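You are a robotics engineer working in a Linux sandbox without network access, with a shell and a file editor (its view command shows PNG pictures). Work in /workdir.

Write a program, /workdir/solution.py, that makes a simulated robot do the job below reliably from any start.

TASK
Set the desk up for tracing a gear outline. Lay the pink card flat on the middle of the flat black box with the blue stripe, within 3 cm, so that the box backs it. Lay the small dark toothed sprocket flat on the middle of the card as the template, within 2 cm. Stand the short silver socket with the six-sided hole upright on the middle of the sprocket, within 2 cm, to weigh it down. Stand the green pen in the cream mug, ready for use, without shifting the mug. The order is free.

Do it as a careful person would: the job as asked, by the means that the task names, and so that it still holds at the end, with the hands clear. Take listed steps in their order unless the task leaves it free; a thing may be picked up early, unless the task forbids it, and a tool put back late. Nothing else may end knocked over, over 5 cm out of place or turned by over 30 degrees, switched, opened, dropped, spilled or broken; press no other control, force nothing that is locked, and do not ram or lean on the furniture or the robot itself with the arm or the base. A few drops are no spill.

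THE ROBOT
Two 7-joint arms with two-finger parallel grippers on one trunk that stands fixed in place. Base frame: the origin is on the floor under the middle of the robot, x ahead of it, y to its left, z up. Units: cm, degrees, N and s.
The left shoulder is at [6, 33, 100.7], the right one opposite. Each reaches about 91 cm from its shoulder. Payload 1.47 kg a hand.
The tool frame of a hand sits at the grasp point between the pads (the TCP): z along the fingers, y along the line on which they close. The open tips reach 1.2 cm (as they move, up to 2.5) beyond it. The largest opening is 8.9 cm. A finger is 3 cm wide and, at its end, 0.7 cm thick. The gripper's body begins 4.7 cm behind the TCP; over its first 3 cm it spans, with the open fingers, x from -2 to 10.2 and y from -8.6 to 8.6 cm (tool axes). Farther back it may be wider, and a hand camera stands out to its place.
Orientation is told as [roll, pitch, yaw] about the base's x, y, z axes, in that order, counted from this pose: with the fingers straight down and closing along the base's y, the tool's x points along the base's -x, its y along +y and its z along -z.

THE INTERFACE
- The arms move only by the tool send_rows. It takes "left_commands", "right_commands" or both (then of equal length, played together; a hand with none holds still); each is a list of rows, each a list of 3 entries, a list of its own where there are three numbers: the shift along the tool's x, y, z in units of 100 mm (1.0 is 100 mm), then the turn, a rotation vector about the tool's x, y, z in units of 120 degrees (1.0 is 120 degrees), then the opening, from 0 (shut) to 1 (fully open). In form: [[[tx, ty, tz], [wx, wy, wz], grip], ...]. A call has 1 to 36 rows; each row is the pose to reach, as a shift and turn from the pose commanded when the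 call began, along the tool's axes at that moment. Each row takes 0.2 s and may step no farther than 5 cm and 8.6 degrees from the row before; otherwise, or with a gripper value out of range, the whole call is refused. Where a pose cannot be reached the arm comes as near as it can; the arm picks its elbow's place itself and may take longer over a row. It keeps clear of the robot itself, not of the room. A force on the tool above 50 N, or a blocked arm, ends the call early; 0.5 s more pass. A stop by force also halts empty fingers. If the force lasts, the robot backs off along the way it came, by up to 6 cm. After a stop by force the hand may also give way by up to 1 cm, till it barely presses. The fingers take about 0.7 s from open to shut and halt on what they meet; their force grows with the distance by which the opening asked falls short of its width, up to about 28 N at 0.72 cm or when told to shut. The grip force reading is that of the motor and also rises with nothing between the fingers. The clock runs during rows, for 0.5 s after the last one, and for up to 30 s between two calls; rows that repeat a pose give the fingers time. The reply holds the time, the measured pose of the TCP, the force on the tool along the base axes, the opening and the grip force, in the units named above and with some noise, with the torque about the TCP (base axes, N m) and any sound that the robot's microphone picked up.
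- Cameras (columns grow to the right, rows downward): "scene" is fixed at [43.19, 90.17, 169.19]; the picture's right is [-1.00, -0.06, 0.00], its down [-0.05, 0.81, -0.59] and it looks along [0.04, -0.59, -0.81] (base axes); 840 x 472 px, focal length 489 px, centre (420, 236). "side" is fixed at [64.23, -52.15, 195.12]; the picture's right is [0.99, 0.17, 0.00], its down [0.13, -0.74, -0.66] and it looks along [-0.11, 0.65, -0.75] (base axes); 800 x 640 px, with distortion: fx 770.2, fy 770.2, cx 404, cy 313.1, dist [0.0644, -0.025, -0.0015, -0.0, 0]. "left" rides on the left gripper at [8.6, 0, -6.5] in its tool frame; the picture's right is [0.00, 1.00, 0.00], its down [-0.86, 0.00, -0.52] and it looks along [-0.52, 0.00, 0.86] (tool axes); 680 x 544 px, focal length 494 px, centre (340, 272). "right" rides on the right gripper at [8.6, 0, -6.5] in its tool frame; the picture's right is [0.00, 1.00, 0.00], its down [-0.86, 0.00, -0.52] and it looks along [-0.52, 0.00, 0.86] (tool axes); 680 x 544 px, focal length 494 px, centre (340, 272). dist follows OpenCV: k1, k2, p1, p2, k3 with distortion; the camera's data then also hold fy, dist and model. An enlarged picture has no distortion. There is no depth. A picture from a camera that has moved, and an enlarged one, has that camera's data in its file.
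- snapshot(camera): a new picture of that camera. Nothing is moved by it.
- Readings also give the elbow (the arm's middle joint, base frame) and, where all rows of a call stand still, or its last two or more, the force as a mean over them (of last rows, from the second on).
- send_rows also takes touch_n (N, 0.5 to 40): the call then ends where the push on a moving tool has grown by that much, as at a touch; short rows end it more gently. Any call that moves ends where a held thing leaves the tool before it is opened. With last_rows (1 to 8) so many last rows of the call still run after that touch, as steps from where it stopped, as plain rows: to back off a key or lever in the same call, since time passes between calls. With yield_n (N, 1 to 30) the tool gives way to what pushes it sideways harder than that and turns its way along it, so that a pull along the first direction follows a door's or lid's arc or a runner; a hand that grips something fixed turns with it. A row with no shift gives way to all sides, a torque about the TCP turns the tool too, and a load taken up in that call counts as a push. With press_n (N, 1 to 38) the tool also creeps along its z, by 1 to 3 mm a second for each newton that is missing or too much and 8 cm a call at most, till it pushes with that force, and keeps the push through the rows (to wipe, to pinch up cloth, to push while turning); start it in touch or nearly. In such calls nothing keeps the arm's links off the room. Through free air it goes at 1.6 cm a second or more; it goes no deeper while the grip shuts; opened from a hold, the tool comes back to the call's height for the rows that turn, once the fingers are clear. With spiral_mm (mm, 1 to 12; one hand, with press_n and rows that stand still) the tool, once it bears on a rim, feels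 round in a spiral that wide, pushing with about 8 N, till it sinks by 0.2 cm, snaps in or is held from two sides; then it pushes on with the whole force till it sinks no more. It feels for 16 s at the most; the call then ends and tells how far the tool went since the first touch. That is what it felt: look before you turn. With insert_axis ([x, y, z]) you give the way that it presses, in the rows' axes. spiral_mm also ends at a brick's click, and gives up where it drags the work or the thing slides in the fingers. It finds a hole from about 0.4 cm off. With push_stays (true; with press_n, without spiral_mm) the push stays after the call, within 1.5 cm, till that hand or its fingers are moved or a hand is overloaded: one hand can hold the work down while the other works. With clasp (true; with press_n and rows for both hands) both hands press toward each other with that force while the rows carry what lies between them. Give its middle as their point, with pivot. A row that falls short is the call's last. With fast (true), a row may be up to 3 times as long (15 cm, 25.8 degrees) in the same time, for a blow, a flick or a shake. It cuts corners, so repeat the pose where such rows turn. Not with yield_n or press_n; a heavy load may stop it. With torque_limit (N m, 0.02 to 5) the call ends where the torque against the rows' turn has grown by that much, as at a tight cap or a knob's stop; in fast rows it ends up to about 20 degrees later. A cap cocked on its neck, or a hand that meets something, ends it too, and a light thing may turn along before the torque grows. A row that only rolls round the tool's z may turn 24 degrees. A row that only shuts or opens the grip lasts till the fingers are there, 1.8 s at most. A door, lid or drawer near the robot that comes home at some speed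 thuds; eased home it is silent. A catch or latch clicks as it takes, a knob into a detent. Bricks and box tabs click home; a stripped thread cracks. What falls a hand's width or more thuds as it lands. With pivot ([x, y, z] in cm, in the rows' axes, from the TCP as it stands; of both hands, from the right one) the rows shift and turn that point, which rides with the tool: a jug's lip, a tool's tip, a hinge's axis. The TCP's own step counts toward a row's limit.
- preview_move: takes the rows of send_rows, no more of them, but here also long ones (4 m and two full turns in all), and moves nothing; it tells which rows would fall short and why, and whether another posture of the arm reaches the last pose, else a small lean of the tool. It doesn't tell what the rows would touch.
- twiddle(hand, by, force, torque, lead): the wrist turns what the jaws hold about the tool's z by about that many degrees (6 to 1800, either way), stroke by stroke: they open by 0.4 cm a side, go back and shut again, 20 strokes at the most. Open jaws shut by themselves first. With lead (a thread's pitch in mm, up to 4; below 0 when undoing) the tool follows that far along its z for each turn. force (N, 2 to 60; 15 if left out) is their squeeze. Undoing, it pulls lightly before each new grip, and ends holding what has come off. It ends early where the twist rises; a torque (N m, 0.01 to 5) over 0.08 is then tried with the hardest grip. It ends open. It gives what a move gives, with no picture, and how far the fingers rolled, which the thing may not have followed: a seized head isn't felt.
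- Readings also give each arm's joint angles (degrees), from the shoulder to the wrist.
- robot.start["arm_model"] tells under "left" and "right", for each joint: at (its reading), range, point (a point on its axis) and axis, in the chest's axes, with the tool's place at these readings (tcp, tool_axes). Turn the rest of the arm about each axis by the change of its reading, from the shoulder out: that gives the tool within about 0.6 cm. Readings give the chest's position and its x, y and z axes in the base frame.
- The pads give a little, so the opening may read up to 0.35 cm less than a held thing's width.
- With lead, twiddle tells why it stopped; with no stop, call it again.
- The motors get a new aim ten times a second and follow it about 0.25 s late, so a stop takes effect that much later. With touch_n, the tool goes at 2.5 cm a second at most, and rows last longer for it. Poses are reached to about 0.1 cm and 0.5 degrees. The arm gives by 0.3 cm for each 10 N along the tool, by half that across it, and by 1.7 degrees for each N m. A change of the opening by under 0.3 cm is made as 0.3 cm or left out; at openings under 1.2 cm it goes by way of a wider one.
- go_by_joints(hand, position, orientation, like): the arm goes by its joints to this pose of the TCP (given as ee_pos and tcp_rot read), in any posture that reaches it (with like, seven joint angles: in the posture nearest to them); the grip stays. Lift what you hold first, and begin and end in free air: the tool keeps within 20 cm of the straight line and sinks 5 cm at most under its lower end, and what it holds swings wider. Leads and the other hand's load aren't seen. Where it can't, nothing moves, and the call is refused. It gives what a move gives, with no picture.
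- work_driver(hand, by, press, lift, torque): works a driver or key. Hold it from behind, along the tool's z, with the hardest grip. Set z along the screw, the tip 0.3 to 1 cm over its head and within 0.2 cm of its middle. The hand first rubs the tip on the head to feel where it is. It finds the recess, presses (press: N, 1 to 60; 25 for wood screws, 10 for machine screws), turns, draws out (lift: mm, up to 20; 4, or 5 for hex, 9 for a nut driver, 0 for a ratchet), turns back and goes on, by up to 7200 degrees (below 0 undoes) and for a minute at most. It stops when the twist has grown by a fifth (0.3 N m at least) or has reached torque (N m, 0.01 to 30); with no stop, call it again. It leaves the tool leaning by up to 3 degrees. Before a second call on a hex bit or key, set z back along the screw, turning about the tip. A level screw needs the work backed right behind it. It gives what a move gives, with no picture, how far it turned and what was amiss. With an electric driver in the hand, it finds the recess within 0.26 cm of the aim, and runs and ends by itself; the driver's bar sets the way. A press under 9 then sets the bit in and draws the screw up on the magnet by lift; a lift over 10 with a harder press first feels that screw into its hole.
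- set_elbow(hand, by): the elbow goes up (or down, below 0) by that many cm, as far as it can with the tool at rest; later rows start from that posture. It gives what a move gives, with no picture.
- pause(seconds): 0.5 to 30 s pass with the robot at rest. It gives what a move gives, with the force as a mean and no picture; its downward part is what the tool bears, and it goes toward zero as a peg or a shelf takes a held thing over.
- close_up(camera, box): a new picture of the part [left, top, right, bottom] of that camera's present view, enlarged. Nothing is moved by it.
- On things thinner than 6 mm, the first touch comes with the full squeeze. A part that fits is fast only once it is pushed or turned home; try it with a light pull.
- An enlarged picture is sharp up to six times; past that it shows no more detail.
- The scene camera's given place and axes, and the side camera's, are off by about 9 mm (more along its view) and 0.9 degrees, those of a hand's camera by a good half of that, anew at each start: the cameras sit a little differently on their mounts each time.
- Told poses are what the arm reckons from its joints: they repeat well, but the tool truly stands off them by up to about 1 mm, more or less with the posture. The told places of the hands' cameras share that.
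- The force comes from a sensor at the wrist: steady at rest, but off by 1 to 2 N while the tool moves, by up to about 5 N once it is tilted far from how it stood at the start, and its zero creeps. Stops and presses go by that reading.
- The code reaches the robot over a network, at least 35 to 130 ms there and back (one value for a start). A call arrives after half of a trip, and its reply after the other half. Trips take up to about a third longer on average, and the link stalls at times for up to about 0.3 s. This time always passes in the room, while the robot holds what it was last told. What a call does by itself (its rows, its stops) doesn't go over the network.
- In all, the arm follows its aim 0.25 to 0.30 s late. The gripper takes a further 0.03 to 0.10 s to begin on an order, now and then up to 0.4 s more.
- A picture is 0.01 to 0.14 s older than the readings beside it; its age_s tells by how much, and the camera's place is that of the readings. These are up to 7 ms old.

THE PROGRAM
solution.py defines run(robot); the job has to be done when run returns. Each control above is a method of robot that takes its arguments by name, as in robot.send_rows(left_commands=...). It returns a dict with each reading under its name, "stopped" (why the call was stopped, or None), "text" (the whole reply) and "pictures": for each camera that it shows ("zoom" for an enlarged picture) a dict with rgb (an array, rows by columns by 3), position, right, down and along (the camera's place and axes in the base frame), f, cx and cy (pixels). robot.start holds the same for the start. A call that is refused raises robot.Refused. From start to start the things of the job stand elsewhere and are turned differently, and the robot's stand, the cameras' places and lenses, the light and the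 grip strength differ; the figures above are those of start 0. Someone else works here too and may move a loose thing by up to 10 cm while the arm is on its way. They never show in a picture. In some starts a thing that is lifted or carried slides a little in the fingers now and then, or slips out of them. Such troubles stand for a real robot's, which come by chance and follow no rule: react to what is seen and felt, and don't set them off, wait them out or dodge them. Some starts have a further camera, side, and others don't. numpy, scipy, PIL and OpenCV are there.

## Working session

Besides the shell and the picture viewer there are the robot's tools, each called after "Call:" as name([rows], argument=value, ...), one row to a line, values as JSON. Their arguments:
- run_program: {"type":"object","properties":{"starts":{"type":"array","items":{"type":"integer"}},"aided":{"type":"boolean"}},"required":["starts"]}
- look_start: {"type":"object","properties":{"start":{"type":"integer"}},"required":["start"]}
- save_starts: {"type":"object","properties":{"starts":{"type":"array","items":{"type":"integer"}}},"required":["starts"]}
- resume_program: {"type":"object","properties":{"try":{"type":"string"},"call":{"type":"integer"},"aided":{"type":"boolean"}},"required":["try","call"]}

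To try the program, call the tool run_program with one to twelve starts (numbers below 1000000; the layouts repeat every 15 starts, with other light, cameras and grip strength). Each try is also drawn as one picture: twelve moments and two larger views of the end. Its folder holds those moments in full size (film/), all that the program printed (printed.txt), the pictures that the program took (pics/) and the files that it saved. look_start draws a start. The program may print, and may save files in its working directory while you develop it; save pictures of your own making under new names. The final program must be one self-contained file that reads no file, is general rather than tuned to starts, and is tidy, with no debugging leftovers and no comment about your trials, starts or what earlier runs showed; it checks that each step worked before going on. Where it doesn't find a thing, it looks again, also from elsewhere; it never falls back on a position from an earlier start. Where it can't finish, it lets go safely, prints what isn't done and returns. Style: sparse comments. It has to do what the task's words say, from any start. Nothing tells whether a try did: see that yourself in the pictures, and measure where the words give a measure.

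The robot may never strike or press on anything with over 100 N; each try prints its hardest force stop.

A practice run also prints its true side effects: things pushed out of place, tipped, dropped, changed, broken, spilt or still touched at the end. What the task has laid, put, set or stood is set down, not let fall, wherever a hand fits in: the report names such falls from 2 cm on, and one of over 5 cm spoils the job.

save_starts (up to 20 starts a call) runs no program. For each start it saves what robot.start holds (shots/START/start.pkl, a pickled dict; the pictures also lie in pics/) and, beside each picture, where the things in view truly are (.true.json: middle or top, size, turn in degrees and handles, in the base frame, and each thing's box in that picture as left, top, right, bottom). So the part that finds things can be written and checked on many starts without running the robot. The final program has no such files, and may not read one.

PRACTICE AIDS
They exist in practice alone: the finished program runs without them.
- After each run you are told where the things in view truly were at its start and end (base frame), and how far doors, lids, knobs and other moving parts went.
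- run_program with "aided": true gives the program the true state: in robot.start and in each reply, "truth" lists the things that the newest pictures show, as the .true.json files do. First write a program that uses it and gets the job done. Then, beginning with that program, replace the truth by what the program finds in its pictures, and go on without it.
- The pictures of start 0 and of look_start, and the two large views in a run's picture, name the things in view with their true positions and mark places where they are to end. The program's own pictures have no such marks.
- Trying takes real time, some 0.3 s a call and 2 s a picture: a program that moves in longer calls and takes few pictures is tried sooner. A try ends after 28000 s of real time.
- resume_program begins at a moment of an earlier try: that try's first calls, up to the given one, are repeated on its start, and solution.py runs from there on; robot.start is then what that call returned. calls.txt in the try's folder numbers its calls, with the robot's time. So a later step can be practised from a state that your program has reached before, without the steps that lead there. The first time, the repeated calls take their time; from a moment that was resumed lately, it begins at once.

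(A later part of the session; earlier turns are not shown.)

```bash
cd /workdir && cat src/70_card.py src/80_job.py exp/dbg.py exp/r1.py; cat ed.py lg.sh pc.py mont.py data.py
```

```text
# ---------------------------------------------------------------- the card

# How far inside the desk's edge the card's middle stays while the rest overhangs.
LEDGE = 1.1
CARD_OPENING = 3.6


class CardHandler(Handler):
    """Slides the card over the desk's front edge, takes it there by its faces and lays it down."""

    def slide_route(self, card, goal):
        """Places for the card's middle on a clear way to the goal, or None."""
        def clear(a, b):
            steps = np.linspace(a, b, 2 + int(apart(a, b)))[:, None] - card.foot + card.outline() + Z * 0.3
            gaps = self.room.distance(steps, ("desk", "card")).min(1)
            return gaps.min() > min(1.2, gaps[0] - 0.1)

        if clear(card.foot, goal):
            return [goal]
        corners = [np.array([x, y, goal[2]]) for x in np.arange(goal[0] + 2, card.foot[0] + 8, 3.0)
                   for y in np.arange(min(goal[1], card.foot[1]) - 18, max(goal[1], card.foot[1]) + 18, 3.0)]
        corners.sort(key=lambda corner: apart(card.foot, corner) + apart(corner, goal))
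        return next(([corner, goal] for corner in corners if clear(card.foot, corner) and clear(corner, goal)), None)

    def slides(self, card, route, offset):
        """Ways to press on the card, that far from its middle, and draw it along the route."""
        places = [card.foot] + [a + (b - a) * t for a, b in zip([card.foot, *route], route)
                                for t in np.linspace(0, 1, 2 + int(apart(a, b) / 5))[1:]]
        approaches = []
        for heading, lean in itertools.product(range(0, 360, 15), (0, -15)):
            poses = [tips_on(place + offset + Z * card.size[2], heading, lean, CARD_OPENING) for place in places]
            cost = abs(wrap(heading - card.yaw + 90, 180)) / 30 + abs(lean) / 4
            approaches.append(Approach([backed(poses[0], HOVER), *poses, backed(poses[-1], HOVER)], CARD_OPENING,
                                       ("card", *self.beneath(card.foot)), cost=cost))
        return approaches

    def slide(self, arm, approach, card):
        arm.go(approach)
        arm.set_opening(CARD_OPENING)
        seen = self.watch(arm, "card")
        if not seen or apart(seen.foot, card.foot) > 1.0:
            raise Setback("the card is no longer where it was")
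        first, *rest = [(tcp + seen.foot - card.foot, tool) for tcp, tool in approach.poses[1:-1]]
        rest[-1] = approach.poses[-2]
        arm.move(raised(first, 0.8))
        if not arm.feel(raised(first, -0.6), stride=0.2):
            raise Setback("the card was not felt")
        drop = arm.commanded[0][2] - first[0][2]
        rows = [(*arm.commanded, arm.grip)] * 4 + arm.rows([raised(pose, drop) for pose in rest], 0.6)
        stopped = arm.play(rows + rows[-1:] * 2, press_n=4.0)
        self.note(replace(seen, foot=seen.foot + (arm.pose[0] - first[0]) * [1, 1, 0]))
        arm.move(raised(arm.commanded, 1.0), stride=0.5)
        arm.move(backed(arm.commanded, HOVER - 1))
        self.watch(arm, "card")
        if stopped:
            raise Setback(f"the card's slide was stopped: {stopped}")

    def edge_pinches(self, card):
        """Ways to take the card by its faces where it overhangs the desk's front edge."""
        ray = card.foot - np.outer(np.arange(0, 8, 0.05), X)
        rim = ray[card.covers(ray)][-1]
        approaches = []
        for heading, roll in itertools.product(range(-60, 61, 10), (90, -90)):
            depth = min(self.room.front - 0.55 - 1.5 * abs(np.sin(np.radians(heading))), rim[0] + 1.8)
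            tool = aim(heading, 90, roll)
            pose = np.array([depth, rim[1], rim[2] + 0.2]) - tool[:, 2] * tip_reach(0), tool
            approaches.append(Approach([backed(pose, 6.0), pose, raised(pose, 7.0)], CARD_OPENING, ("card",),
                                       cost=abs(heading) / 12))
        return approaches

    def layings(self, card, grip, foot, yaw):
        """Ways to bring the card, held in this pose, down at the foot with its far edge first."""
        load, touches, approaches = held_spheres(card, grip), ("card", *self.beneath(foot)), []
        for spin, share, pitch in itertools.product(np.arange(0, 360, 15.0), (0.0, 0.5), (26, 32, 38)):
            laid = replace(card, foot=foot, yaw=yaw + spin)
            tcp, tool = moved_with(grip, card, laid)
            heading, inward = bearing(tool[:, 2]), bearing(foot - tcp - tool[:, 2] * tip_reach(0))
            skew = share * wrap(inward - heading)
            downhill = along(heading + skew)
            tilt = np.degrees(np.arcsin(np.sin(np.radians(pitch)) / np.cos(np.radians(skew))))
            corners = laid.outline(count=8)
            hinge, tip = corners[(corners @ downhill).argmax()], turn(np.cross(Z, downhill), tilt)
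            # The far edge creeps on a little as the card is let down.
            pose = hinge + tip @ (tcp - hinge) - 0.8 * along(inward), tip @ tool
            steep = turn(np.cross(Z, along(heading)), 50) @ tool
            cost = 3 * abs(np.sin(np.radians(spin))) + (tip @ (foot - hinge))[2] + abs(pitch - 32) / 6
            approaches.append(Approach([(foot - 17 * steep[:, 2], steep), raised(pose, 1.5), pose], CARD_OPENING,
                                       touches, load, cost))
        return approaches

    def lay_down(self, arm, poses):
        """Rest the card's far edge, then let its near edge down on the lower finger and draw that away."""
        card, grip = arm.held
        hover, above, pose = poses
        foot = hover[0] + 17 * hover[1][:, 2]
        arm.move(above, stride=2.0)
        arm.feel(raised(pose, -0.8), 1.5, 0.15)
        tcp, tool = arm.commanded

        def room_below(opening):
            spheres = carried(np.vstack([finger_spheres(opening), hand_spheres(opening)]), tcp[None], tool[None])
            return self.room.gap(spheres, ("card",))[0]

        opening = next((wide for wide in np.arange(FULL_OPENING, 2.0, -0.3) if room_below(wide) > 0.3), 2.0)
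        arm.release(opening, 12)
        self.last_seen["card"] = replace(card, foot=foot)
        low = tcp - Z * np.clip(room_below(opening) - 0.4, 0.0, 2.0)
        back = along(bearing(tool[:, 2])) * 3.5
        arm.move((low, tool), (low - back, tool), stride=0.5)
        arm.move(backed((low - back, tool), 3.0), hover)
        self.watch(arm, "card")

    def plan_pinch(self, card, box):
        plans = []
        for arm in self.arms:
            for pinch in arm.rank(self.edge_pinches(card))[:2]:
                for laying in arm.rank(self.layings(card, pinch.poses[1], box.top, box.yaw), pinch.joints)[:1]:
                    plans.append((pinch.cost + laying.cost, arm, pinch))
        return min(plans, key=lambda plan: plan[0], default=None)

    def slide_to_edge(self, card, box):
        plans = []
        for aside in (0, 6, -6, 12, -12, 18, -18, 24, -24, 32, -32, 40, -40):
            if plans and min(plan[0] for plan in plans) < abs(aside) / 3 + 24:
                break
            goal = np.array([self.room.front + LEDGE, card.foot[1] + aside, card.foot[2]])
            route = self.slide_route(card, goal)
            pinch = route and self.plan_pinch(replace(card, foot=goal), box)
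            if pinch:
                if apart(card.foot, goal) > 9:
                    route[-1] = goal + 1.5 * X
                found = self.best(self.slides(card, route, 1.6 * X))
                if found:
                    plans.append((pinch[0] + found[1].cost + abs(aside) / 3 + 3 * len(route), *found))
        if not plans:
            raise Setback("there is no way to slide the card to the desk's edge")
        self.slide(*min(plans, key=lambda plan: plan[0])[1:], card)

    def lay_card(self):
        card, box = self.find("card"), self.find("box")
        if box.covers(card.foot):
            found = self.best(self.slides(card, [box.top], np.zeros(3)))
            if not found:
                raise Setback("the card is out of reach")
            return self.slide(*found, card)
        plan = card.foot[0] < self.room.front + LEDGE + 0.5 and self.plan_pinch(card, box)
        if not plan:
            return self.slide_to_edge(card, box)
        _, arm, pinch = plan
        _, grip, lifted = pinch.poses
        arm.set_opening(CARD_OPENING)
        arm.go(pinch)
        if arm.feel(grip, 4.0, 0.5):
            raise Setback("the fingers met something on the way to the card")
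        arm.shut()
        del self.things["card"]
        if not 0.1 < arm.opening < 0.5:
            arm.set_opening(CARD_OPENING)
            raise Setback("the fingers did not close on the card")
        arm.take(card, grip)
        arm.move(lifted, stride=1.5)
        self.lay_down(arm, self.bring(arm, "box", lambda box: self.layings(card, grip, box.top, box.yaw)))


# ---------------------------------------------------------------- the job

class Job(CardHandler):
    def recover(self):
        for arm in self.arms:
            if arm.held and arm.opening < 0.1:
                self.last_seen[arm.held[0].name] = replace(arm.held[0], foot=np.array([*arm.pose[0][:2], self.room.level]))
                arm.held = arm.load = None
            if arm.gap(arm.joints[None], arm.opening, load=arm.load)[0] < 3:
                arm.move(raised(arm.pose, 11.0) if arm.held else backed(arm.pose, 6.0), stride=2.0)

# ---- development only
import time as _time
np.set_printoptions(precision=2,suppress=True,linewidth=220)
_LOG=[]
def log(*a):
    with open('log.txt','a') as f: print(*a,file=f)
class Spy:
    def __init__(s,r): s.r=r; s.start=r.start; s.Refused=r.Refused; s.n=0; s.truth={}; s.upd(r.start)
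    def upd(s,rep):
        for t in rep.get('truth') or []: s.truth[t['name']]=t
    def __getattr__(s,k):
        f=getattr(s.r,k)
        def g(**kw):
            s.n+=1
            try: rep=f(**kw)
            except s.Refused as e: log(s.n,k,'REFUSED',e); raise
            s.upd(rep)
            h=kw.get('hand') or ('left' if 'left_commands' in kw else 'right' if 'right_commands' in kw else kw.get('camera'))
            o={a:b for a,b in kw.items() if not a.endswith('commands') and a not in('position','orientation','like','hand','camera')}
            if k in('snapshot','close_up'):
                log(s.n,k,h,' | '.join('%s %s y%s t%s'%(t['name'].split()[-1],t['centre'],t['yaw'],t['tilt']) for t in rep.get('truth') or [] if 'yaw' in t and 'binder' not in t['name']))
            elif k=='pause': log(s.n,'pause',kw)
            else: log(s.n,'t%.1f'%rep['time'],k[:5],h,len(kw.get(h+'_commands',[])),o,rep[h+'_ee_pos'],rep[h+'_tcp_rot'],'F',rep[h+'_ft_force'],'op',rep[h+'_opening'],rep[h+'_finger_force'],'q',np.round(rep[h+'_joint angles']).astype(int).tolist(),'STOP '+rep['stopped'] if rep['stopped'] else '')
            return rep
        return g
def _trace(cls,name,show=lambda r:''):
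    f=getattr(cls,name)
    def g(self,*a,**k):
        t=_time.process_time(); log('>>',name,*[x for x in a if isinstance(x,(str,Thing))])
        try: r=f(self,*a,**k)
        except Setback as e: log('!!',name,e); raise
        log('<<',name,'%.1fs'%(_time.process_time()-t),show(r)); return r
    setattr(cls,name,g)
def _ap(a): return 'cost %.1f z%s q%s'%(a.cost,a.poses[-1][1][:,2],np.round(a.joints).astype(int).tolist())
def _plan(r): return r and (r[-2].side,_ap(r[-1]))
for _n in('sight','search'): _trace(Job,_n,str)
for _n in('plan_grasp','plan_pinch'): _trace(Job,_n,_plan)
for _n in('survey','stand_pen','lay_card','stack','slide','grasp','slide_to_edge','set_aside','set_down','lay_down','recover'): _trace(Job,_n)
_trace(Job,'_feel_desk',str)
def guarded(f):
    def run(robot):
        import traceback
        try: f(Spy(robot))
        except Exception as e: log(traceback.format_exc()); print('ENDED BY',repr(e)[:150])
    return run
_gw=green_within_rim
def green_within_rim(p,m): r=_gw(p,m); log('green',r); return r
def again(job,f,*a):
    for _ in range(4):
        try: return f(*a)
        except Setback as e:
            print('setback',str(e)[:90]); job.recover()
            if any(arm.held for arm in job.arms): raise
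@guarded
def run(robot):
    job=Job(robot)
    job.survey(); log(job.things, job.room.front, job.room.back, job.room.ends)
    for _ in range(3):
        if not job.room.pen_in_mug: again(job,job.stand_pen)
    for _ in range(6):
        if apart(job.find('card').foot,job.find('box').foot)>2: again(job,job.lay_card)
    for a,b in(('sprocket','card'),('socket','sprocket')):
        for _ in range(2):
            again(job,job.stack,a,b)
            if apart(job.last_seen[a].foot,job.last_seen[b].foot)<2: break
        job.things[a]=job.last_seen[a]
        p=job.view(job.last_seen[a].top,26)
    for n in STACK: job.sight(p,n)
    for arm in job.arms: arm.park()
def sub(f,a,b):
    f='/workdir/src/'+f if '/' not in f else f
    s=open(f).read(); assert s.count(a)==1,(f,a,s.count(a)); open(f,'w').write(s.replace(a,b))
def cut(f,a,b,new):
    "replace from the start of a up to the start of b"
    f='/workdir/src/'+f if '/' not in f else f
    s=open(f).read(); assert s.count(a)==1,(f,a,s.count(a)); i=s.index(a); j=s.index(b,i+1) if b else len(s); open(f,'w').write(s[:i]+new+s[j:])
#!/bin/bash
# lg.sh run from-pattern
sed -n "/$2/,\$p" runs/$1/log.txt | sed -e 's/STOP stopped in \(row [0-9]*\).*force on the tool changed.*/TOUCH \1/' -e 's/Thing(name=//g; s/foot=array//g; s/\([0-9]\.[0-9][0-9]\)[0-9]\{3,\}/\1/g; s/ {} / /' | grep -v '^>> sight' | cut -c1-${3:-200}
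"""pc.py run n1 n2 ... : picture files for the logged call numbers"""
import sys,glob,re
def files(run):
    d='/workdir/runs/'+run
    snaps=[int(l.split()[0]) for l in open(d+'/log.txt') if re.match(r'\d+ snapshot',l)]
    fs=[f for f in sorted(glob.glob(d+'/pics/*.png')) if '/000_' not in f]
    return dict(zip(snaps,fs))
if __name__=='__main__':
    F=files(sys.argv[1]); print(' '.join(F[int(n)] for n in sys.argv[2:]))
import sys,cv2,numpy as np
def mont(files,cols,scale,out,labels=None):
    ims=[]
    for i,f in enumerate(files):
        im=cv2.imread(f) if isinstance(f,str) else f
        im=cv2.resize(im,None,fx=scale,fy=scale,interpolation=cv2.INTER_AREA if scale<1 else cv2.INTER_CUBIC)
        lab=labels[i] if labels else (f if isinstance(f,str) else '')
        cv2.putText(im,lab[-40:],(3,14),0,0.45,(0,255,255),1)
        ims.append(im)
    h=max(i.shape[0] for i in ims);w=max(i.shape[1] for i in ims)
    rows=(len(ims)+cols-1)//cols
    M=np.zeros((rows*h,cols*w,3),np.uint8)
    for k,i in enumerate(ims): M[k//cols*h:k//cols*h+i.shape[0],k%cols*w:k%cols*w+i.shape[1]]=i
    cv2.imwrite(out,M)
if __name__=='__main__':
    mont(sys.argv[4:],int(sys.argv[2]),float(sys.argv[3]),sys.argv[1])
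import glob,json,re,numpy as np,util,types
def module(*parts):
    m=types.ModuleType('S'); import sys; sys.modules['S']=m
    exec(compile(''.join(open(f).read() for f in parts),'S','exec'),m.__dict__); return m
NAMES={'index card':'card','drive belt box':'box','thirteen-tooth sprocket':'sprocket','socket':'socket','pen':'pen','mug':'mug'}
def truth(s):
    T={}
    for f in glob.glob(f'/workdir/shots/{s%15}/pics/*.true.json'):
        for t in json.load(open(f))['things']:
            if t['name'] in NAMES:
                c=np.array(t['centre']); c[2]=82; y=t['yaw']; n=NAMES[t['name']]
                if n=='mug': c-=1.9*np.array([np.cos(np.radians(y)),np.sin(np.radians(y)),0])
                if n=='box': y+=90
                T[n]=(c,y)
    return T
def hand_pics(d): return [(f,f.split('_')[-1][:-4]) for f in sorted(glob.glob(d+'/pics/*.png')) if re.search('_(left|right).png',f)]
MOUNT=np.array([8.6,0,-6.5]); C=np.array([[0,1,0],[-.8561,0,-.5168],[-.5168,0,.8561]]).T
def picture(S,f,c,opening=8.87,**k):
    d=util.load(f); R=np.array([d['right'],d['down'],d['along']]).T@C.T
    return S.Picture(d,c,(d['position']-R@MOUNT,R),opening,**k)
```

```bash
cd /workdir && ls runs; for r in runs/*; do echo $r $(ls $r/pics 2>/dev/null | grep -c png) $(test -f $r/log.txt && grep -c snapshot $r/log.txt); done; cat util.py; cat runs/013_start13/pics/$(ls runs/013_start13/pics | grep json | sed -n 12p); nproc; free -g
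```

```text
002_start0
003_start0
004_start0
005_start0
006_start0
006_start1
006_start13
006_start14
006_start5
006_start6
006_start8
006_start9
007_start0
007_start9
008_start0
008_start9
009_start0
009_start9
010_start0
010_start9
011_start0
011_start9
012_start0
013_start0
013_start1
013_start13
013_start4
runs/002_start0 16
runs/003_start0 11
runs/004_start0 10
runs/005_start0 8
runs/006_start0 11
runs/006_start1 11
runs/006_start13 11
runs/006_start14 11
runs/006_start5 11
runs/006_start6 11
runs/006_start8 11
runs/006_start9 11
runs/007_start0 5 0
runs/007_start9 5 0
runs/008_start0 9 4
runs/008_start9 9 4
runs/009_start0 17 13
runs/009_start9 12 8
runs/010_start0 15 11
runs/010_start9 15 11
runs/011_start0 29 25
runs/011_start9 14 10
runs/012_start0 4 4
runs/013_start0 33 29
runs/013_start1 32 28
runs/013_start13 38 34
runs/013_start4 37 33
import json,cv2,numpy as np
def load(f):
    j=json.load(open(f.replace('.png','.json')))
    p={k:(np.array(v) if isinstance(v,list) else v) for k,v in j.items()}
    p['rgb']=cv2.imread(f)[:,:,::-1].copy(); return p
def proj(p,P):
    d=np.asarray(P,float)-p['position']; z=d@p['along']; x=d@p['right']/z; y=d@p['down']/z
    if p.get('dist') is not None:
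        k1,k2,p1,p2,k3=p['dist']; r=x*x+y*y; s=1+k1*r+k2*r*r+k3*r**3
        x,y=x*s+2*p1*x*y+p2*(r+2*x*x),y*s+p1*(r+2*y*y)+2*p2*x*y
    return np.stack([p['cx']+p['f']*x,p['cy']+p['f']*y],-1)
def rect(p,O,U,V,ur,vr,s,grid=5,gain=1):
    u=np.arange(ur[0],ur[1],1/s); v=np.arange(vr[0],vr[1],1/s)
    P=np.array(O)+u[None,:,None]*np.array(U)+v[:,None,None]*np.array(V)
    m=proj(p,P).astype(np.float32)
    im=cv2.remap(p['rgb'][:,:,::-1],m[...,0],m[...,1],cv2.INTER_LINEAR)
    im=(255*(im/255.)**(1/gain)).astype(np.uint8)
    if grid:
        for a in range(int(np.ceil(ur[0]/grid))*grid,int(ur[1]),grid):
            x=int((a-ur[0])*s); im[::3,x]=(0,255,0); cv2.putText(im,str(a),(x+2,im.shape[0]-4),0,0.4,(0,255,255),1)
        for a in range(int(np.ceil(vr[0]/grid))*grid,int(vr[1]),grid):
            y=int((a-vr[0])*s); im[y,::3]=(0,255,0); cv2.putText(im,str(a),(2,y-2),0,0.4,(0,255,255),1)
    return im
{"position": [41.11, 51.98, 129.95], "right": [0.3405, -0.9402, 0.001], "down": [-0.9402, -0.3405, 0.0032], "along": [-0.0027, -0.002, -1.0], "f": 494.5, "cx": 340.0, "cy": 272.0, "age_s": 0.027}2
               total        used        free      shared  buff/cache   available
Mem:               3           0           3           0           0           3
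Swap:              0           0           0
```

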